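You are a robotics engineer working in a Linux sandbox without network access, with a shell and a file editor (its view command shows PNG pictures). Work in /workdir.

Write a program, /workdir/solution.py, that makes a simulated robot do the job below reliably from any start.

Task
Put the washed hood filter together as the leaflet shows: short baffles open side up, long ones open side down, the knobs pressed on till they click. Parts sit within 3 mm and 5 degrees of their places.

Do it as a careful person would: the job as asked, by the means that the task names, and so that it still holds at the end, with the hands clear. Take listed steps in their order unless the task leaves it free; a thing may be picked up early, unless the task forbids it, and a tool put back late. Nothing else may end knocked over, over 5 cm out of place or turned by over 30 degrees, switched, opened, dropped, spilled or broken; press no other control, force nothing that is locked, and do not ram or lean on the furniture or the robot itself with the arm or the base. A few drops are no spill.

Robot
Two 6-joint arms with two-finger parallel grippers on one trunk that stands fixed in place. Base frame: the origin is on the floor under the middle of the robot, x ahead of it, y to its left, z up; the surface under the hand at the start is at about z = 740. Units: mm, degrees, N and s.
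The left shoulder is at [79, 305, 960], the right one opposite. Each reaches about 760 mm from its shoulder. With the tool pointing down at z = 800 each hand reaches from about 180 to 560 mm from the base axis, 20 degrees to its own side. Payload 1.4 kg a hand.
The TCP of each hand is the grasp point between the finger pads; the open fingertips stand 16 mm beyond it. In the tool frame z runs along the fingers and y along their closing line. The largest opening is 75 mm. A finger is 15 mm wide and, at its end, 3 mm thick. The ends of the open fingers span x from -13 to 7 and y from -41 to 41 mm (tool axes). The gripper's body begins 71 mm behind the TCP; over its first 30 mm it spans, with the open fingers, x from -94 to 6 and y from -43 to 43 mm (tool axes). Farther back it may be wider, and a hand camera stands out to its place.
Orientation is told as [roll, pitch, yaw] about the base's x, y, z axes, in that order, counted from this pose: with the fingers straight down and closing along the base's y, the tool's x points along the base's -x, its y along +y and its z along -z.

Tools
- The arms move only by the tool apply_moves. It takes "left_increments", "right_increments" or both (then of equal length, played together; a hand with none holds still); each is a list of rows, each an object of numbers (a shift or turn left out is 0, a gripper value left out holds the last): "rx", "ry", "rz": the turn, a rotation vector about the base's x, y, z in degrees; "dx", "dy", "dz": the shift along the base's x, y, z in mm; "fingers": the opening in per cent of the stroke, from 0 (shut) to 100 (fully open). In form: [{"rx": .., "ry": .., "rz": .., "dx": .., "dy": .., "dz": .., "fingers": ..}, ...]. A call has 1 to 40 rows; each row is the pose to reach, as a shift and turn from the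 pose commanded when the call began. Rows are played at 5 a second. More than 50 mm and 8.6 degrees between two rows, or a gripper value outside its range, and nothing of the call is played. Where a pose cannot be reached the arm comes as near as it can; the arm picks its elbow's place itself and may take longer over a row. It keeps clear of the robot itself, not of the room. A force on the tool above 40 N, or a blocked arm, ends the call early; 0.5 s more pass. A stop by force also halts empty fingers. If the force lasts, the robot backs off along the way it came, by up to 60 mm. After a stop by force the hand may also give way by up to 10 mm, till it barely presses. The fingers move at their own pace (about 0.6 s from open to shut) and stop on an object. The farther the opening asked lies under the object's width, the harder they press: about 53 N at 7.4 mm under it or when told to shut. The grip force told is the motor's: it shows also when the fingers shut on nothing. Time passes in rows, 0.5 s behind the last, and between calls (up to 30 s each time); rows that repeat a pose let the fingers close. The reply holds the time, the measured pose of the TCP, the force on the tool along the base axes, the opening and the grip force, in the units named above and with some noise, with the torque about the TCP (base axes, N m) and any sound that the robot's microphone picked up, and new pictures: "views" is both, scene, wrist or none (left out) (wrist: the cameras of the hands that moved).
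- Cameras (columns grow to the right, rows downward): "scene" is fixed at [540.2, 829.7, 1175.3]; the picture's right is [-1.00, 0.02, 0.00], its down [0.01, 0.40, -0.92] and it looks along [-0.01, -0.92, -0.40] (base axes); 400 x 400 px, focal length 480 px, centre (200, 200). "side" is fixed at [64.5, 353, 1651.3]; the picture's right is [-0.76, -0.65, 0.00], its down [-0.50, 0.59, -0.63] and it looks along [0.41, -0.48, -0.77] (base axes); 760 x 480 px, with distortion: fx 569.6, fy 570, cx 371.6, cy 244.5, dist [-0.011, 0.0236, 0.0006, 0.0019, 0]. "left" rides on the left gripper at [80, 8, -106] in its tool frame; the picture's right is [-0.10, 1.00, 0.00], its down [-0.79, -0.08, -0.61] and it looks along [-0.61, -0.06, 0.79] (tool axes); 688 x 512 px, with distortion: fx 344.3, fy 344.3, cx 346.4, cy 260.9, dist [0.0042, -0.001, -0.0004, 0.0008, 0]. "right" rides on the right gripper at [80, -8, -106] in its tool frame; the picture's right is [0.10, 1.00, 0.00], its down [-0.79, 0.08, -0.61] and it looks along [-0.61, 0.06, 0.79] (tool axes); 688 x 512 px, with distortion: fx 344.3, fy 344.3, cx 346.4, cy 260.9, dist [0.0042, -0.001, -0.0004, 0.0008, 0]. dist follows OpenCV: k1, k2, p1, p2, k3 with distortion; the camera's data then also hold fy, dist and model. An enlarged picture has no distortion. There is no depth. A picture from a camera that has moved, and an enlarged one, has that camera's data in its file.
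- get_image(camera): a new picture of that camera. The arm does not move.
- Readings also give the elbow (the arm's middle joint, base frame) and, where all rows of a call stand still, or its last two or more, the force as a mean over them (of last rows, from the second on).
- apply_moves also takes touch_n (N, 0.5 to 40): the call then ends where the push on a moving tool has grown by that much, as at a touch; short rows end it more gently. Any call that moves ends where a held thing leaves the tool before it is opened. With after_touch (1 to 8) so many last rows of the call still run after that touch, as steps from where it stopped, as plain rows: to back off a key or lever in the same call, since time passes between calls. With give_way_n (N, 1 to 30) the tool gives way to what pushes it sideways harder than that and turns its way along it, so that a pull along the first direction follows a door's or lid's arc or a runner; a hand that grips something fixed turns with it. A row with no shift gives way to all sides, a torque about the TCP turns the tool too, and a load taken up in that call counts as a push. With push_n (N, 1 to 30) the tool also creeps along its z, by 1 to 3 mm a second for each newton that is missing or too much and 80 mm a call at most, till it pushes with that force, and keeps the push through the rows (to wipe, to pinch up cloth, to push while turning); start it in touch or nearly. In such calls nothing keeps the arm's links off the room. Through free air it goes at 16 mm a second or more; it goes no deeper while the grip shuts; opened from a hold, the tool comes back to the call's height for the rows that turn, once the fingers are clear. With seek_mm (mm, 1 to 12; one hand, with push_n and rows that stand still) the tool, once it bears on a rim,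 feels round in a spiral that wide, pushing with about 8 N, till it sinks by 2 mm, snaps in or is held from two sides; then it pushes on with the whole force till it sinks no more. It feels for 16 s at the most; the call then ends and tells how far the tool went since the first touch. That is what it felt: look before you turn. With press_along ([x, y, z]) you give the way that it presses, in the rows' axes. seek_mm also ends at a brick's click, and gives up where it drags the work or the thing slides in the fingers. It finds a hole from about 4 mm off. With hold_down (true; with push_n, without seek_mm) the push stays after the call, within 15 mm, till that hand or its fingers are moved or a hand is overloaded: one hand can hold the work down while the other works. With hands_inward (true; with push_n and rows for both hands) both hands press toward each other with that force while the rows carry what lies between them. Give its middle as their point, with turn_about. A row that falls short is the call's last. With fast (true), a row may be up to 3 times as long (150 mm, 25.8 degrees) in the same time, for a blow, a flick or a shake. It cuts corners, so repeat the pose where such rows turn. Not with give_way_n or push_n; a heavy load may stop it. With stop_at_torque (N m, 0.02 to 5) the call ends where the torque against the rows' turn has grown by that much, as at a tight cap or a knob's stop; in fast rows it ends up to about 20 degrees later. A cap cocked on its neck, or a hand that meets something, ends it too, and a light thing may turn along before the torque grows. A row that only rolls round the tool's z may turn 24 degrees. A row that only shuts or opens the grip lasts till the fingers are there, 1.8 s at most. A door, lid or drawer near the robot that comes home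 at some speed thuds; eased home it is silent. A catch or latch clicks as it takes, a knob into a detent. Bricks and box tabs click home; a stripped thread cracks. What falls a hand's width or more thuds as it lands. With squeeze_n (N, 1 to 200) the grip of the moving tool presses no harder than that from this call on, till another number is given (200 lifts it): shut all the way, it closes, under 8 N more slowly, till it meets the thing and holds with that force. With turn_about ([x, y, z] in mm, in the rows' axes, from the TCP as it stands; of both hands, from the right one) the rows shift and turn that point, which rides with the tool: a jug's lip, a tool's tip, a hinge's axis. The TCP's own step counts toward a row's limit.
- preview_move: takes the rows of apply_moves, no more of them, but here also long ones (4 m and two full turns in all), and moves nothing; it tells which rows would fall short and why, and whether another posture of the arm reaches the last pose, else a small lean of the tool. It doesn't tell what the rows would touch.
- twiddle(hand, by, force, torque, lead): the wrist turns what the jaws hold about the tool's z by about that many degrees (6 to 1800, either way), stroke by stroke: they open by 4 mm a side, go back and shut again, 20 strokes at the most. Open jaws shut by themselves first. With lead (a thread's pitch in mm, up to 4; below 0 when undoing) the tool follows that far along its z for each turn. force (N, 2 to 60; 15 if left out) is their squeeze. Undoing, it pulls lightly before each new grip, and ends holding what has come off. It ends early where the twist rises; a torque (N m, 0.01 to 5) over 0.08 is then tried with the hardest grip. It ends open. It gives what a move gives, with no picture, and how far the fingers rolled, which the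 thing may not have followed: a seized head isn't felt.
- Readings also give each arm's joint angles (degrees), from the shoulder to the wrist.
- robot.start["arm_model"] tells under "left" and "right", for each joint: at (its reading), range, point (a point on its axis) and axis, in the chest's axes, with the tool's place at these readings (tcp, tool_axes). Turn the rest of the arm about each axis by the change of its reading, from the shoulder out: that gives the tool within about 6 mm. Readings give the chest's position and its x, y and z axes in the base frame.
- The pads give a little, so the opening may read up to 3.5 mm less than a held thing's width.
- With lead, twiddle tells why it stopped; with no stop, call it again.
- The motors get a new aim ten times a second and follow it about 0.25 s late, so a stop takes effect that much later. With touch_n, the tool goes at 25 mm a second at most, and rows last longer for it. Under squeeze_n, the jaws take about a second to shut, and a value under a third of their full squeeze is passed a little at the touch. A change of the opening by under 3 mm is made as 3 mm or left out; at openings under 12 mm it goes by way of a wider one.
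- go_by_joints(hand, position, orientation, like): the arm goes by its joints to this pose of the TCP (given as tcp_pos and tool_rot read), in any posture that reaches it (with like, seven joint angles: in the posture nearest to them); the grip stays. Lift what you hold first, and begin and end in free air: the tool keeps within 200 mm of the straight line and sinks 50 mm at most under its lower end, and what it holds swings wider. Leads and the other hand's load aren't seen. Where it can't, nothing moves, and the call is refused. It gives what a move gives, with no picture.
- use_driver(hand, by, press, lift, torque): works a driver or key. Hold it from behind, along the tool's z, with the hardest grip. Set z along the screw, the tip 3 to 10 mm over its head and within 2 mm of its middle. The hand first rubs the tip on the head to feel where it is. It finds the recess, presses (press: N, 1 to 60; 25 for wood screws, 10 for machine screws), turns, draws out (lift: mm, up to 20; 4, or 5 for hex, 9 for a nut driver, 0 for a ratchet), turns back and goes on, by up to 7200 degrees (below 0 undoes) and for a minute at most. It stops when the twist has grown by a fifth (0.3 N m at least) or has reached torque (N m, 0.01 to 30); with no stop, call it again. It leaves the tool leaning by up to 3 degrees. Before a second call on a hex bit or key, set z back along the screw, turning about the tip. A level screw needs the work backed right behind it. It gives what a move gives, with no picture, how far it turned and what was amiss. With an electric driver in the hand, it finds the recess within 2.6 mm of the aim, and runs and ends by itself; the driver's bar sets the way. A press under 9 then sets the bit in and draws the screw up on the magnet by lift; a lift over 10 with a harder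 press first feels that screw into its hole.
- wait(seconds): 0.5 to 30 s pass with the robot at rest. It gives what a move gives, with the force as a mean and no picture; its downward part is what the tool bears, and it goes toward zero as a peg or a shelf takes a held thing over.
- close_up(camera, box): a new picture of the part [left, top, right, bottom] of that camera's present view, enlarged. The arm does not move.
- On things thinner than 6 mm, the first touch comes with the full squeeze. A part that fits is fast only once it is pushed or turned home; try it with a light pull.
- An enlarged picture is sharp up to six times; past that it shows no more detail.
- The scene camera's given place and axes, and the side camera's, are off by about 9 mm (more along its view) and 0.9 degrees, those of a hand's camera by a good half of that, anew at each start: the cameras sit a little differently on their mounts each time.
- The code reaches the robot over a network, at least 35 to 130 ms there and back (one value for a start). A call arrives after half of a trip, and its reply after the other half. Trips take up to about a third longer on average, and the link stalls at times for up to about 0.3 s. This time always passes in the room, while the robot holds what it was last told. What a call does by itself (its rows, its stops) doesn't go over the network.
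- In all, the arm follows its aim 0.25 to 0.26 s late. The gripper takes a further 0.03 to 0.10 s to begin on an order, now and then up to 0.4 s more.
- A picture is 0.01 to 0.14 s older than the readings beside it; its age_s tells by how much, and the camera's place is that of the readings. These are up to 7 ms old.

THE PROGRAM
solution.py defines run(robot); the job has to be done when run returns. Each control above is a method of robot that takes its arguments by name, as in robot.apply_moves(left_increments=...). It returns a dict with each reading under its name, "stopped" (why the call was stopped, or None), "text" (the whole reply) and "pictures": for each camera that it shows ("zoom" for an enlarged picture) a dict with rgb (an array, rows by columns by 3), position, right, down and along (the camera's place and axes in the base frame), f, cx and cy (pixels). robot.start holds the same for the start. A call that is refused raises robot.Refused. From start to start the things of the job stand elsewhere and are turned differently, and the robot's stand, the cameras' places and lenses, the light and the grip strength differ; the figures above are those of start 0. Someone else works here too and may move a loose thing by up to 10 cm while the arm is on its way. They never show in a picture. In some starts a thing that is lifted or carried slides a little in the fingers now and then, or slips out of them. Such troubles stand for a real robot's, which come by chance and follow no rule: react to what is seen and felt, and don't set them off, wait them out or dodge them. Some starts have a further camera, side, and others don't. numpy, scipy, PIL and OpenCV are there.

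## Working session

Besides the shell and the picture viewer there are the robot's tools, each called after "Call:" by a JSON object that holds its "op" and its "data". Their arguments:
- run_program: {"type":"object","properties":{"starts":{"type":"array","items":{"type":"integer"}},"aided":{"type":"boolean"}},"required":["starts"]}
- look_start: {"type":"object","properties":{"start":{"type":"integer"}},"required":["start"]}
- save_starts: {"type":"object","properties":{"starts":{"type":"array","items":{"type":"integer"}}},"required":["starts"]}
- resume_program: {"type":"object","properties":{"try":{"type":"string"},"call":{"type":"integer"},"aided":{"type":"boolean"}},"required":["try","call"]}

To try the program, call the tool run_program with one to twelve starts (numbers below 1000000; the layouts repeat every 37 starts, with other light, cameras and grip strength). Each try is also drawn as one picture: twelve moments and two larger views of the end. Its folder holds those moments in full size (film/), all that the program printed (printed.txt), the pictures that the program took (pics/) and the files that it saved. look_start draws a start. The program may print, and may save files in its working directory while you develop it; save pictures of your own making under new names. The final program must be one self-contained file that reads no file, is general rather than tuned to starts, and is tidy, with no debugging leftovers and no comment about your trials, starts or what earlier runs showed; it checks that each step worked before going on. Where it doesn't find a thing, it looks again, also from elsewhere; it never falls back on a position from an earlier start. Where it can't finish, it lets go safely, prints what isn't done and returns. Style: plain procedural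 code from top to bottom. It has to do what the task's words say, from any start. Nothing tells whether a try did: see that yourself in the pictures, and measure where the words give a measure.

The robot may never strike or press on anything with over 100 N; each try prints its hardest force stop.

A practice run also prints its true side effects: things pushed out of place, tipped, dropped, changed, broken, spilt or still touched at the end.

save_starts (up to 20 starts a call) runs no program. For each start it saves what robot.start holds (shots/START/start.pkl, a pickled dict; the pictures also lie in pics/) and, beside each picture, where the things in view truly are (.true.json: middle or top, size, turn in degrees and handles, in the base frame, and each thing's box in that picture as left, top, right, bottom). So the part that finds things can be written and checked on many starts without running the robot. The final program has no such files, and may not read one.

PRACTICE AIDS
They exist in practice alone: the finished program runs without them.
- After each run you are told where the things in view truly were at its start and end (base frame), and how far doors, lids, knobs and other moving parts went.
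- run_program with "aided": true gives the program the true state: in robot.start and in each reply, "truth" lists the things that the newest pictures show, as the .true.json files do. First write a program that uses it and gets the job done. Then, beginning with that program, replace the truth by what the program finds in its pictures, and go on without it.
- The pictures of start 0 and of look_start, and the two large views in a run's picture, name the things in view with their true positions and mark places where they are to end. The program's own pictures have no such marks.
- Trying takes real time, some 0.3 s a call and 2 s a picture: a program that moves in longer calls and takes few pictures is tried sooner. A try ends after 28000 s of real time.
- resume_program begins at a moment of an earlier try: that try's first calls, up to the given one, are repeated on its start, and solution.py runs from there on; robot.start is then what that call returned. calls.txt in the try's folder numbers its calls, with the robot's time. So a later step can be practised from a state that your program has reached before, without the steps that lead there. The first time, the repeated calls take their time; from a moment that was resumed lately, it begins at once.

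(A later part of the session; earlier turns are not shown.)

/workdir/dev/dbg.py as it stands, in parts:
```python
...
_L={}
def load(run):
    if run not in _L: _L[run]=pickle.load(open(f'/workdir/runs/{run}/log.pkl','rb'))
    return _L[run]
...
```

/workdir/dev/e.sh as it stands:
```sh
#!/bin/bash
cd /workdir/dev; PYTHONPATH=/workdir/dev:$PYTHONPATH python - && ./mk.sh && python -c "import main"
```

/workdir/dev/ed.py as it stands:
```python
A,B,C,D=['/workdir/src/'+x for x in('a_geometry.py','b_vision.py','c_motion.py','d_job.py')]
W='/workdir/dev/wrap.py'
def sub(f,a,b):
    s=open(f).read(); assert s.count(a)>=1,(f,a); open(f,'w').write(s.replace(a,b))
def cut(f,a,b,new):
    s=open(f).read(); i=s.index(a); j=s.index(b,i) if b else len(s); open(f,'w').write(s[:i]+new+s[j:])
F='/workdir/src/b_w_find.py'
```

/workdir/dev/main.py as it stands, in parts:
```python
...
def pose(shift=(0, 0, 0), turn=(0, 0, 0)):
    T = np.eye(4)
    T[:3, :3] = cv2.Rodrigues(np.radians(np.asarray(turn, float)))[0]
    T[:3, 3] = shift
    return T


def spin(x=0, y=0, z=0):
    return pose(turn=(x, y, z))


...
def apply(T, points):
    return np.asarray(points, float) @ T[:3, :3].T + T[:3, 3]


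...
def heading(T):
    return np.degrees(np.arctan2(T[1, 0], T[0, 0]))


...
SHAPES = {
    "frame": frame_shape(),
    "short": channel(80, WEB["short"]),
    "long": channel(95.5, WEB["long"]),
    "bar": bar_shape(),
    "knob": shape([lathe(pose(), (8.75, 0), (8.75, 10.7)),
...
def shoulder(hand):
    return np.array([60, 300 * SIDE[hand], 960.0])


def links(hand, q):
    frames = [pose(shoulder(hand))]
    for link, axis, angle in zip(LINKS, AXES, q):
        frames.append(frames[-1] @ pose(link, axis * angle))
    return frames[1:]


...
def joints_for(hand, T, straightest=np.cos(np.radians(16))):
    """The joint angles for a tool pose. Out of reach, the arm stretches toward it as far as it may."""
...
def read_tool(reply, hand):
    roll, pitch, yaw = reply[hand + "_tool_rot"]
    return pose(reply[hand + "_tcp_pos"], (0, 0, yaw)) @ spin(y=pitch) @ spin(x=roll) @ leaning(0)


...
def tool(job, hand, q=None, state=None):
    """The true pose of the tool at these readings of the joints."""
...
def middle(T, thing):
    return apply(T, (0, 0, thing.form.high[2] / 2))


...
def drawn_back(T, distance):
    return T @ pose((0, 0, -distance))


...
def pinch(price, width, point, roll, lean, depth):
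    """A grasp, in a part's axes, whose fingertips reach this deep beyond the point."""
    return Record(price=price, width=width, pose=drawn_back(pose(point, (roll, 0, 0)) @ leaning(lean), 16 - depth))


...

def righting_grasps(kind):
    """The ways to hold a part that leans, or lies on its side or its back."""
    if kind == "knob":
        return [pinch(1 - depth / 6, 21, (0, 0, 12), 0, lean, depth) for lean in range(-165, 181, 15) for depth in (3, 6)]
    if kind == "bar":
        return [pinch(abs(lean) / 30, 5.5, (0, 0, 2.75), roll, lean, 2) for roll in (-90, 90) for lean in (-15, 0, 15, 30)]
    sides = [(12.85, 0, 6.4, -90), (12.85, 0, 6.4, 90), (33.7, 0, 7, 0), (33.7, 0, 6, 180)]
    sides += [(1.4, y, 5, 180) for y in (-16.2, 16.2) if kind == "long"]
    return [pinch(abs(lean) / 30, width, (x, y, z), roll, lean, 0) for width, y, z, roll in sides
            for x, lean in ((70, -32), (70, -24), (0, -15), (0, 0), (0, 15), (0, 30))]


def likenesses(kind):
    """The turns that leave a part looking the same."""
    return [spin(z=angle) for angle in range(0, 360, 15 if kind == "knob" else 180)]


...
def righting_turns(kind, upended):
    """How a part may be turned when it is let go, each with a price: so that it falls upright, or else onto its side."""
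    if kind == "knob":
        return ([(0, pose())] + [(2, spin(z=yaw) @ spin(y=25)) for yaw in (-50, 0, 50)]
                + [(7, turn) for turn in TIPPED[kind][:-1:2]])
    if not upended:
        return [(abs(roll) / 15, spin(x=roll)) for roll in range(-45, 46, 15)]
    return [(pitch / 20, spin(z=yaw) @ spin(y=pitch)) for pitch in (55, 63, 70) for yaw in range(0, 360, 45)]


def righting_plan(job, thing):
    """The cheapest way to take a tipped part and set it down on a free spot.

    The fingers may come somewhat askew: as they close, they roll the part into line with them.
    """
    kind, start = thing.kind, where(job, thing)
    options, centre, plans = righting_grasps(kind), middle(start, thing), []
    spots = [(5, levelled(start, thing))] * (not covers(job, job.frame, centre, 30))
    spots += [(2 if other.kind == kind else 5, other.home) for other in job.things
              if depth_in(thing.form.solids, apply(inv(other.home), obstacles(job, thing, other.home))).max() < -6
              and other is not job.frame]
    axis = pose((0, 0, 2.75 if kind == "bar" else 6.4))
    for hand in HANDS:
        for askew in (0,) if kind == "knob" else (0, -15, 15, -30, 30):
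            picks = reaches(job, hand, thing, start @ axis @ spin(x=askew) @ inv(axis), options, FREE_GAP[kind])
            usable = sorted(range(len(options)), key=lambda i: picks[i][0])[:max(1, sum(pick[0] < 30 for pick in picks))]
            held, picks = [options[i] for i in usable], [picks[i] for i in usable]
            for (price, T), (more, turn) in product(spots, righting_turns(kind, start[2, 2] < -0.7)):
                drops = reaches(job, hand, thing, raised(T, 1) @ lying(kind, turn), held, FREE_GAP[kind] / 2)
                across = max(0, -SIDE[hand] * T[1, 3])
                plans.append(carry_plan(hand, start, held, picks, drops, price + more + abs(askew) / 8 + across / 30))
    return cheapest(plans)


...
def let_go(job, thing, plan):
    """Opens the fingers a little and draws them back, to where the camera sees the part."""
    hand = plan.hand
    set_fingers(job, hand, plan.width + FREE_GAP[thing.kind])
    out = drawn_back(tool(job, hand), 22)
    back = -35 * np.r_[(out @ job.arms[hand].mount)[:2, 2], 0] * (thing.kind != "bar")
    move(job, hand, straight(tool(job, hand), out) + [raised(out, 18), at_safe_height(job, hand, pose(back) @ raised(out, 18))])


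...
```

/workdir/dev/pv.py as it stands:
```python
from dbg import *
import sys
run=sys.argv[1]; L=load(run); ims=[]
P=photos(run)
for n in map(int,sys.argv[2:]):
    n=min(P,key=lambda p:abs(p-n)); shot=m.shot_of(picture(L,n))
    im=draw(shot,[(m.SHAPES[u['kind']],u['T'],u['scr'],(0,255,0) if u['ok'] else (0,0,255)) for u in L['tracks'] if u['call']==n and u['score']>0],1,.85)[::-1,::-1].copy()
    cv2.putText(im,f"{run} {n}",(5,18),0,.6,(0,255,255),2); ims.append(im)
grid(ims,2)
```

View /workdir/runs/020_start6/film.png

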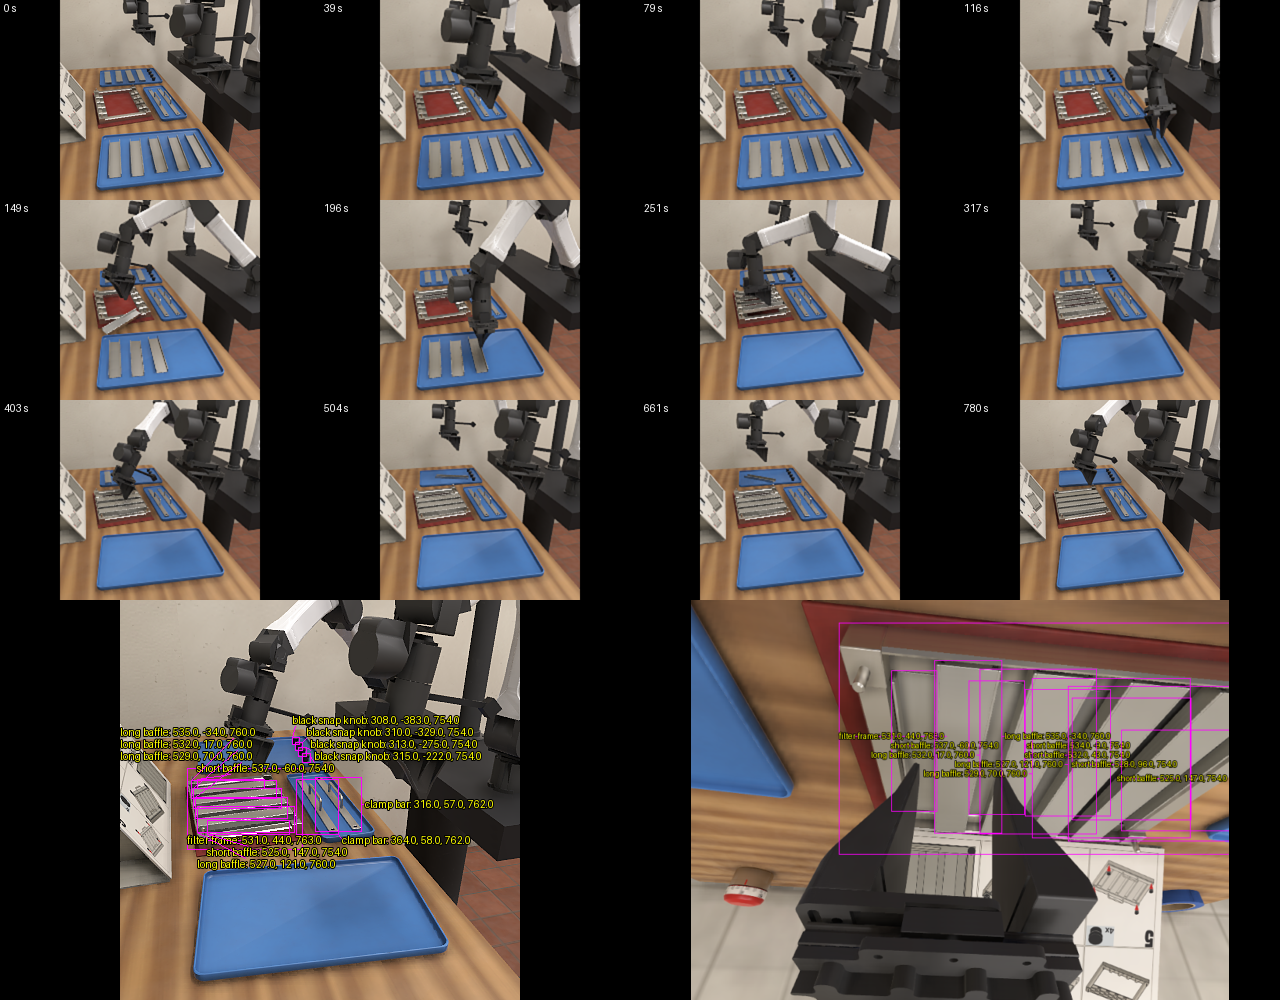

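```bash
cd /workdir/dev; cat > q6.py <<'X'
from dbg import *
import sys
run=sys.argv[1]; L=load(run)
for n in map(int,sys.argv[2:]):
    name,kw,r=L['calls'][n]
    if name=='get_image': print(n,'truth',[(t['centre'],t['yaw'],t['tilt']) for t in r.get('truth',[]) if t['tilt']>10])
    else:
        h='right' if 'right_increments' in kw else 'left'; T=m.read_tool(r,h); print(n,h,T[:3,3].round(),'z',T[:3,2].round(2),'x',T[:3,0].round(2),'w',r[h+'_width'],m.links(h,m.joints_for(h,T))[3][:3,3].round())
X
python q6.py 020_start6 15 16 17 19 21 35 36 37 39 51 52 53 55 67 68 69 70 72 74; grep "\*" ../runs/020_start6/trace.txt | head -5
```

```text
15 right [ 420. -295.  839.] z [ 0.26 -0.88 -0.41] x [-0.51 -0.48  0.71] w 11.5 [ 424. -115.  944.]
16 truth [([423.0, -320.0, 834.0], -104.0, 60)]
17 right [ 426. -293.  834.] z [ 0.26 -0.87 -0.41] x [-0.55 -0.48  0.68] w 11.5 [ 430. -115.  941.]
19 right [ 427. -294.  835.] z [ 0.27 -0.88 -0.4 ] x [-0.55 -0.48  0.68] w 11.5 [ 430. -115.  941.]
21 right [ 405. -260.  878.] z [ 0.27 -0.88 -0.39] x [-0.54 -0.47  0.69] w 20.6 [417. -71. 975.]
35 right [ 420. -278.  835.] z [ 0.39 -0.89 -0.22] x [ 0.06 -0.21  0.98] w 0.7 [ 385. -100.  891.]
36 truth [([416.0, -293.0, 842.0], -156.0, 71)]
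37 right [ 428. -276.  833.] z [ 0.41 -0.89 -0.21] x [ 0.04 -0.21  0.98] w 0.7 [ 386. -102.  891.]
39 right [ 412. -237.  885.] z [ 0.41 -0.89 -0.2 ] x [ 0.04 -0.21  0.98] w 9.6 [385. -47. 925.]
51 right [ 521. -292.  917.] z [ 0.69 -0.72 -0.09] x [-0.02  0.1  -0.99] w 1.2 [ 339. -201.  991.]
52 truth [([561.0, -310.0, 847.0], -136.0, 70)]
53 right [ 519. -294.  904.] z [ 0.67 -0.74 -0.07] x [ 0.01  0.1  -1.  ] w 1.2 [ 338. -200.  971.]
55 right [ 488. -257.  929.] z [ 0.68 -0.74 -0.06] x [ 0.03  0.11 -0.99] w 10.1 [ 309. -172.  997.]
67 right [ 516. -288.  925.] z [ 0.69 -0.72 -0.11] x [-0.04  0.11 -0.99] w 1.2 [ 337. -198. 1007.]
68 right [ 515. -287.  910.] z [ 0.68 -0.72 -0.11] x [-0.04  0.11 -0.99] w 1.2 [ 336. -196.  991.]
69 truth [([560.0, -312.0, 842.0], -137.0, 63)]
70 right [ 513. -290.  904.] z [ 0.67 -0.74 -0.08] x [ 0.01  0.11 -0.99] w 1.2 [ 334. -197.  976.]
72 right [ 512. -292.  904.] z [ 0.67 -0.74 -0.07] x [ 0.    0.1  -0.99] w 1.2 [ 333. -198.  975.]
74 right [ 480. -256.  926.] z [ 0.67 -0.74 -0.07] x [ 0.02  0.11 -0.99] w 10.1 [ 305. -171. 1002.]
  16      #7 r long9* ok 0.54 [ 2.6 -2.6 -0.8  0.2  0.1  0.4]
  36      #15 r long9* ok 0.76 [-0.5 -0.  -4.6 -0.5 -0.9 -0.1]
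  52      #23 r long9* ok 0.81 [-0.7  0.1  0.1  1.7 -1.1 -0.1]
  69      #31 r long9* ok 0.81 [-2.1  0.4  0.2  1.7 -0.9 -0.3]
  88      #39 r long9* ok 0.61 [ 0.5  0.  -0.3 -0.3 -0.1  0.1]
```

```bash
cd /workdir; dev/e.sh <<'X'
from ed import *
cut(C,'def righting_grasps(kind):','def likenesses','''def righting_grasps(kind, upended):
    """The ways to hold a part that leans or lies on its side; a baffle on its back is taken by its end."""
    if kind == "knob":
        return [pinch(1 - depth / 6, 21, (0, 0, 12), 0, lean, depth) for lean in range(-165, 181, 15) for depth in (3, 6)]
    half, _, height = SHAPES[kind].high
    if kind == "bar":
        return [pinch(abs(lean) / 30, 5.5, (0, 0, 2.75), roll, lean, 2) for roll in (-90, 90) for lean in (-15, 0, 15, 30)]
    if upended:
        return [pinch(0, 33.7, (half - 22, 0, height / 2), 180, lean, 0) for lean in (-32, -27, -22, -15)]
    return [pinch(abs(lean) / 30, width, (0, 0, height / 2), roll, lean, 0)
            for width, roll in ((height, -90), (33.7, 0), (height, 90)) for lean in (-15, 0, 15, 30)]


''')
sub(C,"    options, centre, plans = righting_grasps(kind), middle(start, thing), []\n","    upended, centre, plans = start[2, 2] < -0.7, middle(start, thing), []\n    options, turns = righting_grasps(kind, upended), righting_turns(kind, upended)\n")
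sub(C,"product(spots, righting_turns(kind, start[2, 2] < -0.7))","product(spots, turns)")
sub(C,"for pitch in (55, 63, 70) for yaw in range(0, 360, 45)]","for pitch in (55, 63, 70, 76) for yaw in range(0, 360, 30)]")
sub(D,'''    out = drawn_back(tool(job, hand), 22)
''','''    out = drawn_back(tool(job, hand), 22 if tool(job, hand)[2, 2] < -0.35 else 90)
''')
X
cd dev; python q2.py 017_start6_216 017_start6_233 013_start14_169
```

```text
017_start6_216 long [ 561. -163.  755.] 168 164 left 13.3 w 33.7 z [ 0.5 -0.4 -0.8] (array([579., 393., 835.]), 70) 13
017_start6_233 long [ 567. -309.  750.] 180 178 right 8.5 w 33.7 z [ 0.3  0.4 -0.9] (array([ 550., -309.,  838.]), 76) 12
013_start14_169 short [570. 474. 762.] 90 92 left 7.5 w 12.85 z [ 0.3  0.1 -1. ] (array([584., 481., 757.]), 45) 1
```

Call:
{"op": "resume_program", "data": {"try": "017_start6", "call": 220, "aided": true}}

```text
start 6: the program ran to its end; ended at 567 s after 44 calls; force stops 0; side effects: none; picture: runs/021_start6/film.png
truly, at the start (base frame, mm): filter frame middle [531.0, 44.0, 763.0], turned -87.0 degrees; short baffle middle [336.0, 425.0, 750.0], turned -5.0 degrees; short baffle middle [400.0, 422.0, 750.0], turned -7.0 degrees; short baffle middle [462.0, 411.0, 750.0], turned -5.0 degrees; short baffle middle [525.0, 409.0, 750.0], turned -7.0 degrees; short baffle middle [587.0, 398.0, 750.0], turned -5.0 degrees; long baffle middle [370.0, -307.0, 750.0], turned -4.0 degrees; long baffle middle [433.0, -306.0, 750.0], turned -2.0 degrees; long baffle middle [496.0, -313.0, 750.0], turned -4.0 degrees; long baffle middle [559.0, -312.0, 750.0], turned -2.0 degrees; clamp bar middle [317.0, 57.0, 762.0], turned -89.0 degrees; clamp bar middle [365.0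, 58.0, 762.0], turned -89.0 degrees; black snap knob middle [311.0, -221.0, 754.0], turned -93.0 degrees; black snap knob middle [308.0, -275.0, 754.0], turned -93.0 degrees; black snap knob middle [306.0, -329.0, 754.0], turned -93.0 degrees; black snap knob middle [303.0, -383.0, 754.0], turned -93.0 degrees
truly, at the end (base frame, mm): filter frame middle [531.0, 44.0, 763.0], turned -87.0 degrees; short baffle middle [537.0, -60.0, 754.0], turned -87.0 degrees; short baffle middle [534.0, -9.0, 754.0], turned -87.0 degrees; short baffle middle [532.0, 43.0, 754.0], turned -87.0 degrees; short baffle middle [528.0, 96.0, 754.0], turned -87.0 degrees; short baffle middle [525.0, 147.0, 754.0], turned 93.0 degrees; long baffle middle [527.0, 121.0, 760.0], turned -87.0 degrees; long baffle middle [529.0, 70.0, 760.0], turned -87.0 degrees; long baffle middle [532.0, 17.0, 760.0], turned -87.0 degrees; long baffle middle [534.0, -35.0, 760.0], turned -87.0 degrees; clamp bar middle [317.0, 57.0, 762.0], turned -89.0 degrees; clamp bar middle [365.0, 58.0, 762.0], turned -89.0 degrees; black snap knob middle [311.0, -221.0, 754.0], turned -93.0 degrees; black snap knob middle [308.0, -275.0, 754.0], turned -93.0 degrees; black snap knob middle [306.0, -329.0, 754.0], turned -93.0 degrees; black snap knob middle [304.0, -383.0, 754.0], turned -93.0 degrees
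017_start6_216 0.3
filled True
res + calls 44 real 267 in calls 194 cpu 73
```

```bash
cd /workdir/runs; grep -v "settle\|#\|force" 021_start6/trace.txt | cut -c1-130
```

```text
   0  SEARCH long9 near [538.3 -80.6 812.6]
   4   FOUND True [ 561.4 -162.2  762.4  167.3   18.2   -2.8]
   4 FILL long [  0.  -78.1   9.6] t=446
   4  pick left long9 at [ 561.4 -162.2  762.4] up=-0.98 g=[-80.8  -3.7  -7.3] z=[4.5 2.3 8.6] price 13.9
  14   picked True w=35.0
  14  put_by long9 to [578.6 393.2 834.8]
  18    lowered True [-1.3  0.4  0.6] F=[-1.8, 0.3, 1.5]
  20     TRIM left [ 0.1 -0.2 -0.4  1.8 -0.2 -0.5]
  20   put [  68.5  347.2   91.3  -75.8  -37.4 -109.2] lost=True holder=None
  20  SEARCH long9 near [578.6 393.2 834.8]
  21     TRIM left [-0.2  0.1 -1.4  1.8 -0.5 -1.8]
  24   FOUND True [536.2 349.  750.4  -4.2   1.6  48.7]
  24  pick left long9 at [536.2 349.  750.4] up=1.00 g=[-30.2  -0.   21.2] z=[ 4.7 -0.  -8.8] price 1.1
  32   picked True w=32.9
  32  put_in long9 to [ -0.  -78.1   9.6]
  40    lined True [-0.1 -0.1 -0.8  0.2 -0.7  0.1] sd [0.5 0.1 0.3 0.3 0.1 0.1]
  41    lowered True [0.3 0.5 1.7] F=[-4.6, 3.8, 0.1]
  44   put [ -0.4 -78.5  10.3  -0.1  -0.5  -0.1] lost=False holder=frame
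```

Call:
{"op": "resume_program", "data": {"try": "017_start19", "call": 450, "aided": true}}

```text
start 19: the program ran to its end; ended at 906 s after 117 calls; force stops 0; side effects: none; picture: runs/022_start19/film.png
truly, at the start (base frame, mm): filter frame middle [562.0, 0.0, 763.0], turned -90.0 degrees; short baffle middle [440.0, 368.0, 750.0], turned -3.0 degrees; short baffle middle [503.0, 368.0, 750.0], turned -5.0 degrees; short baffle middle [565.0, 359.0, 750.0], turned -3.0 degrees; short baffle middle [628.0, 358.0, 750.0], turned -5.0 degrees; short baffle middle [691.0, 350.0, 750.0], turned -3.0 degrees; long baffle middle [440.0, -364.0, 750.0], turned -7.0 degrees; long baffle middle [503.0, -367.0, 750.0], turned -5.0 degrees; long baffle middle [565.0, -378.0, 750.0], turned -7.0 degrees; long baffle middle [628.0, -380.0, 750.0], turned -5.0 degrees; clamp bar middle [352.0, 4.0, 762.0], turned -89.0 degrees; clamp bar middle [400.0, 5.0, 762.0], turned -89.0 degrees; black snap knob middle [386.0, -275.0, 754.0], turned -96.0 degrees; black snap knob middle [380.0, -329.0, 754.0], turned -96.0 degrees; black snap knob middle [374.0, -383.0, 754.0], turned -96.0 degrees; black snap knob middle [369.0, -436.0, 754.0], turned -96.0 degrees
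truly, at the end (base frame, mm): filter frame middle [563.0, 0.0, 763.0], turned -90.0 degrees; short baffle middle [562.0, -105.0, 754.0], turned -90.0 degrees; short baffle middle [562.0, -53.0, 754.0], turned -90.0 degrees; short baffle middle [564.0, -1.0, 754.0], turned -90.0 degrees; short baffle middle [564.0, 52.0, 754.0], turned -90.0 degrees; short baffle middle [563.0, 104.0, 754.0], turned -90.0 degrees; long baffle middle [563.0, 77.0, 760.0], turned 90.0 degrees; long baffle middle [563.0, 26.0, 760.0], turned 90.0 degrees; long baffle middle [563.0, -26.0, 760.0], turned 90.0 degrees; long baffle middle [562.0, -79.0, 760.0], turned 90.0 degrees; clamp bar middle [652.0, -2.0, 785.0], turned -90.0 degrees; clamp bar middle [475.0, 0.0, 785.0], turned -90.0 degrees; black snap knob middle [386.0, -275.0, 754.0], turned -96.0 degrees; black snap knob middle [380.0, -329.0, 754.0], turned -96.0 degrees; black snap knob middle [475.0, 132.0, 784.0], turned -127.0 degrees; black snap knob middle [652.0, 131.0, 784.0], turned -20.0 degrees
017_start19_446 0.3
filled True
res + calls 117 real 367 in calls 329 cpu 40
```

```bash
cd /workdir/runs; grep -v "settle\|frame0\|force" 022_start19/trace.txt | cut -c1-130
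```

```text
   0  SEARCH knob13 near [502.7  48.7 828.6]
   4   FOUND True [521.9  -3.3 766.  -44.8  44.4  79.9]
   4 FILL knob [-88.7 132.2  28.2] t=756
   4  pick left knob13 at [521.9  -3.3 766. ] up=0.54 g=[-2.6  0.  21.7] z=[ 2.6 -0.  -9.7] price 5.7
   6      #3 l knob13 ok 0.75 [-2.9  1.5 -2.  -0.5  0.7 -0. ]
   9      #5 l knob13 ok 0.82 [-1.7  0.7 -0.8  2.   2.5 -0. ]
  12   picked True w=20.5
  12  put_by knob13 to [429.3 372.3 745. ]
  14      #7 l knob13* ok 0.71 [ 1.   0.2 -1.5  0.6  0.1  0. ]
  15    lowered True [-2.1 -0.1 -0.2] F=[-1.9, 0.6, 0.7]
  18      #9 l knob13 ok 0.74 [-3.7 -2.1 -1.8 -0.4  0.4  0.1]
  18   put [-124.7  369.4    0.1    0.1   -0.2  -78.2] lost=False holder=None
  18  pick left knob13 at [427.6 374.4 744.7] up=1.00 g=[-0.  -2.4 20.6] z=[ 0.   3.4 -9.4] price 0.3
  20      #11 l knob13 ok 0.79 [-1.4  1.5 -1.5 -0.2 -0.1 -0. ]
  24      #13 l knob13 ok 0.77 [ 0.   1.1  0.1 -0.3  0.1 -0. ]
  28   picked True w=20.5
  28  put_in knob13 to [-88.7 132.2  28.2]
  30      #15 l knob13* ok 0.68 [-0.7  0.3  0.9  0.1 -0.2  0. ]
  33      #17 l knob13* ok 0.69 [ 0.1  0.  -0.   0.2 -0.2 -0. ]
  33    lined True [-0.1 -0.5  2.3  0.1 -0.1 -0.1] sd [0.8 0.2 0.6 0.7 0.6 0. ]
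  45    pressed False [-3.  -0.  10.3] F=[-4.0, 2.3, -0.5]
  47      #19 l knob13* ok 0.68 [-0.1 -0.   0.1  0.  -0.2 -0. ]
  50      #21 l knob13* ok 0.69 [ 0.1  0.  -0.1 -0.1  0.  -0. ]
  50    lined True [-0.9 -0.   1.7 -0.1  0.3 -0. ] sd [0.7 0.2 0.5 0.6 0.5 0.1]
  63    pressed False [ 0.3 -0.9 11.7] F=[6.2, -2.5, -0.7]
  65      #23 l knob13* ok 0.68 [-0.   0.1  0.1  0.5 -0.3  0. ]
  68      #25 l knob13* ok 0.69 [-0.4  0.1  0.3 -0.   0.4 -0. ]
  68    lined True [ 0.1  0.3  3.1  0.1 -0.  -0.1] sd [0.7 0.2 0.5 0.6 0.5 0.1]
  79    pressed False [-3.3  1.6 10.4] F=[6.7, -1.4, -1.5]
  81      #27 l knob13* ok 0.66 [-0.1  0.   0.1  0.2 -0.   0. ]
  84      #29 l knob13* ok 0.68 [ 0.2  0.  -0.1 -0.1 -0.1 -0. ]
  84    lined True [ 0.8  0.   3.6  0.  -0.4  0.1] sd [0.7 0.2 0.5 0.6 0.5 0.1]
  97    pressed False [-0.2  0.9 10.5] F=[1.1, -0.8, -0.1]
  99      #31 l knob13* ok 0.66 [ 0.3 -0.1 -0.2 -0.3 -0.1 -0. ]
 102      #33 l knob13* ok 0.69 [ 0.1 -0.  -0.1 -0.2  0.  -0. ]
 104      #35 l knob13* ok 0.69 [ 0.  -0.  -0.  -0.1  0.  -0. ]
 104    lined True [ 0.  -0.2 -0.2 -0.1  0.   0. ] sd [0.6 0.2 0.5 0.5 0.5 0.1]
 114    TEXT heard: snap
 115    pressed True [2.5 2.9 1. ] F=[-0.9, -0.6, -2.3]
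 117   put [-88.7 132.2  28.2   0.   -0.  -30. ] lost=False holder=frame
```

```bash
cd /workdir/dev; cat > q7.py <<'X'
# knob line-ups: believed against true offset from the stud
from dbg import *
import sys,glob,dbg
for f in sorted(sum([glob.glob(f'../runs/{p}*/log.pkl') for p in sys.argv[1:]],[])):
  run=f.split('/')[2]; L=load(run); lined={int(l[:4]) for l in open(f'../runs/{run}/trace.txt') if 'lined' in l}
  for u in L['tracks']:
    if u['kind']=='knob' and u['held'] and u['call'] in lined:
        tr=L['calls'][u['call']][2]['truth']; F=[t for t in tr if t['name']=='filter frame']
        K=[t for t in tr if t['name']=='black snap knob' and t['centre'][2]>790]
        if not F or not K: continue
        F=F[0]; FT=m.pose((*F['centre'][:2],744),(0,0,F['yaw']+90))
        if abs(m.heading(m.inv(FT)@u['frame']))>90: FT=FT@m.spin(z=180)
        true=m.apply(m.inv(FT),K[0]['centre']); bel=m.apply(m.inv(u['frame'])@u['world'],(0,0,10))
        w=u['world'][:2,3]-m.shoulder(u['hand'])[:2]; w/=m.norm(w); e=(FT[:3,:3]@(true-bel)); fs=[v['score'] for v in L['tracks'] if v['call']==u['call'] and v['kind']=='frame'][0]
        print(run[4:],u['call'],u['hand'][0],bel[:2].round(),'rad %.1f tan %.1f z %.1f'%(e[:2]@w,e[:2]@(-w[1],w[0]),e[2]),'f %.2f'%fs)
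  dbg._L.clear()
X
python q7.py 022 019_start4 019_start2 019_start13; python pv.py 022_start19 33 104
```

```text
start13 352 l [ 89. 133.] rad -1.9 tan 0.4 z 0.4 f 0.66
start13 377 r [-89. 132.] rad -1.4 tan -0.7 z -0.5 f 0.63
start13 401 r [  88. -132.] rad -2.9 tan 0.4 z 0.8 f 0.69
start13 424 r [ -90. -132.] rad -0.1 tan -0.7 z 0.9 f 0.49
start13 444 r [ -88. -133.] rad -0.1 tan -0.7 z -0.3 f 0.50
start2 343 l [ 88. 132.] rad 0.2 tan -1.3 z 0.6 f 0.74
start2 404 r [  88. -132.] rad -2.4 tan -0.6 z -0.5 f 0.70
start2 426 r [ -88. -132.] rad -1.0 tan 0.7 z -0.1 f 0.63
start2 452 r [ -89. -131.] rad 0.2 tan 0.9 z -0.7 f 0.62
start4 448 l [ 88. 133.] rad -1.2 tan -0.3 z 0.1 f 0.64
start4 473 r [-90. 132.] rad 3.4 tan -3.2 z -0.9 f 0.67
start4 493 r [-89. 132.] rad 3.9 tan -4.2 z -0.9 f 0.66
start4 511 r [-89. 130.] rad 5.2 tan -3.8 z -0.8 f 0.67
start4 529 r [-89. 134.] rad 4.9 tan -3.5 z -1.7 f 0.65
start4 547 r [-89. 133.] rad 5.2 tan -3.9 z -0.9 f 0.64
start4 572 r [  89. -131.] rad -1.6 tan 0.8 z -0.5 f 0.79
start4 595 r [ -88. -133.] rad 2.3 tan 0.0 z 1.1 f 0.66
start19 33 l [-89. 132.] rad 0.0 tan 0.2 z 0.7 f 0.65
start19 50 l [-89. 133.] rad -0.6 tan 0.1 z 0.3 f 0.67
start19 68 l [-89. 130.] rad -0.7 tan 0.3 z 0.9 f 0.55
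start19 84 l [-88. 134.] rad -0.9 tan -0.2 z 0.4 f 0.64
start19 104 l [-89. 131.] rad -0.2 tan -0.1 z 0.2 f 0.64
```

View /workdir/dev/m.png

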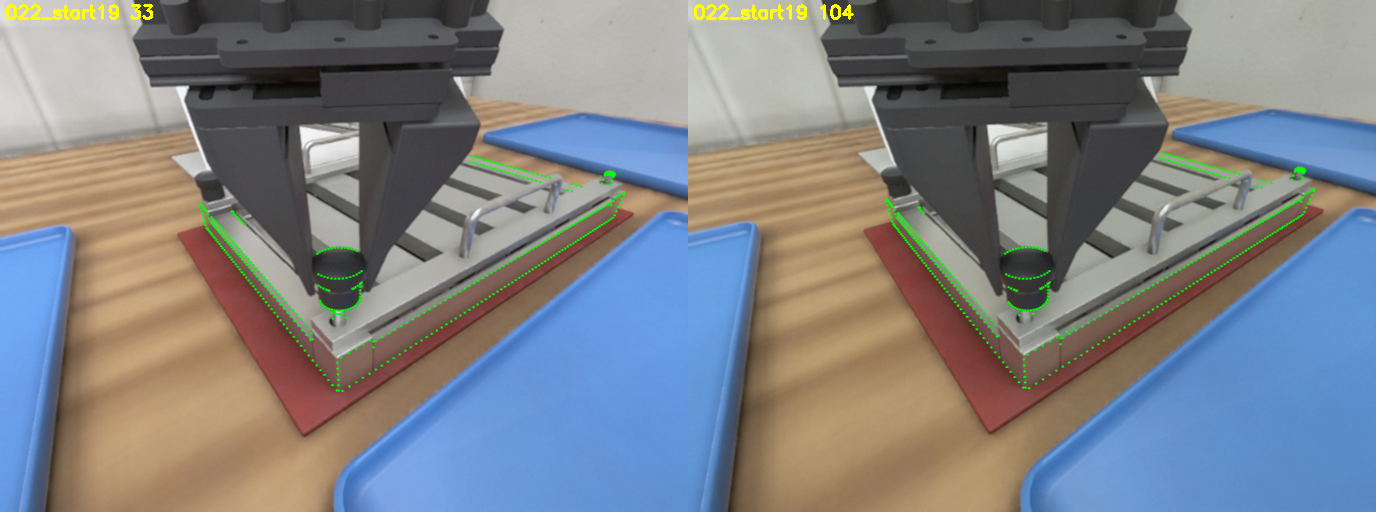

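```bash
cd /workdir; ls; wc -l src/*.py dev/main.py; cat dev/build.sh dev/mk.sh dev/e.sh; ls runs | tail -20
```

```text
dev
pics
runs
shots
solution.py
src
start0
   272 src/a_geometry.py
   423 src/b_vision.py
   177 src/b_w_find.py
   364 src/c_motion.py
   354 src/d_job.py
  1590 dev/main.py
  3180 total
#!/bin/bash
cd /workdir/src; cat a_*.py b_*.py c_*.py d_*.py > /workdir/dev/main.py 2>/dev/null
#!/bin/bash
# dev solution.py = main + wrapper
/workdir/dev/build.sh
{ cat /workdir/dev/main.py; cat <<'X'

_run = run
class _Mod:
    def __getattr__(s, k):
        try: return globals()[k]
        except KeyError: raise AttributeError(k)
    def __setattr__(s, k, v): globals()[k] = v
def run(robot):
    import sys; sys.path.insert(0, '/workdir/dev'); import wrap
    wrap.go(_Mod(), robot, _run)
X
cat /workdir/dev/extra.py 2>/dev/null; } > /workdir/solution.py
#!/bin/bash
cd /workdir/dev; PYTHONPATH=/workdir/dev:$PYTHONPATH python - && ./mk.sh && python -c "import main"
017_start10
017_start12
017_start14
017_start19
017_start2
017_start3
017_start4
017_start6
018_start2
019_start10
019_start12
019_start13
019_start15
019_start16
019_start17
019_start2
019_start4
020_start6
021_start6
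022_start19
```

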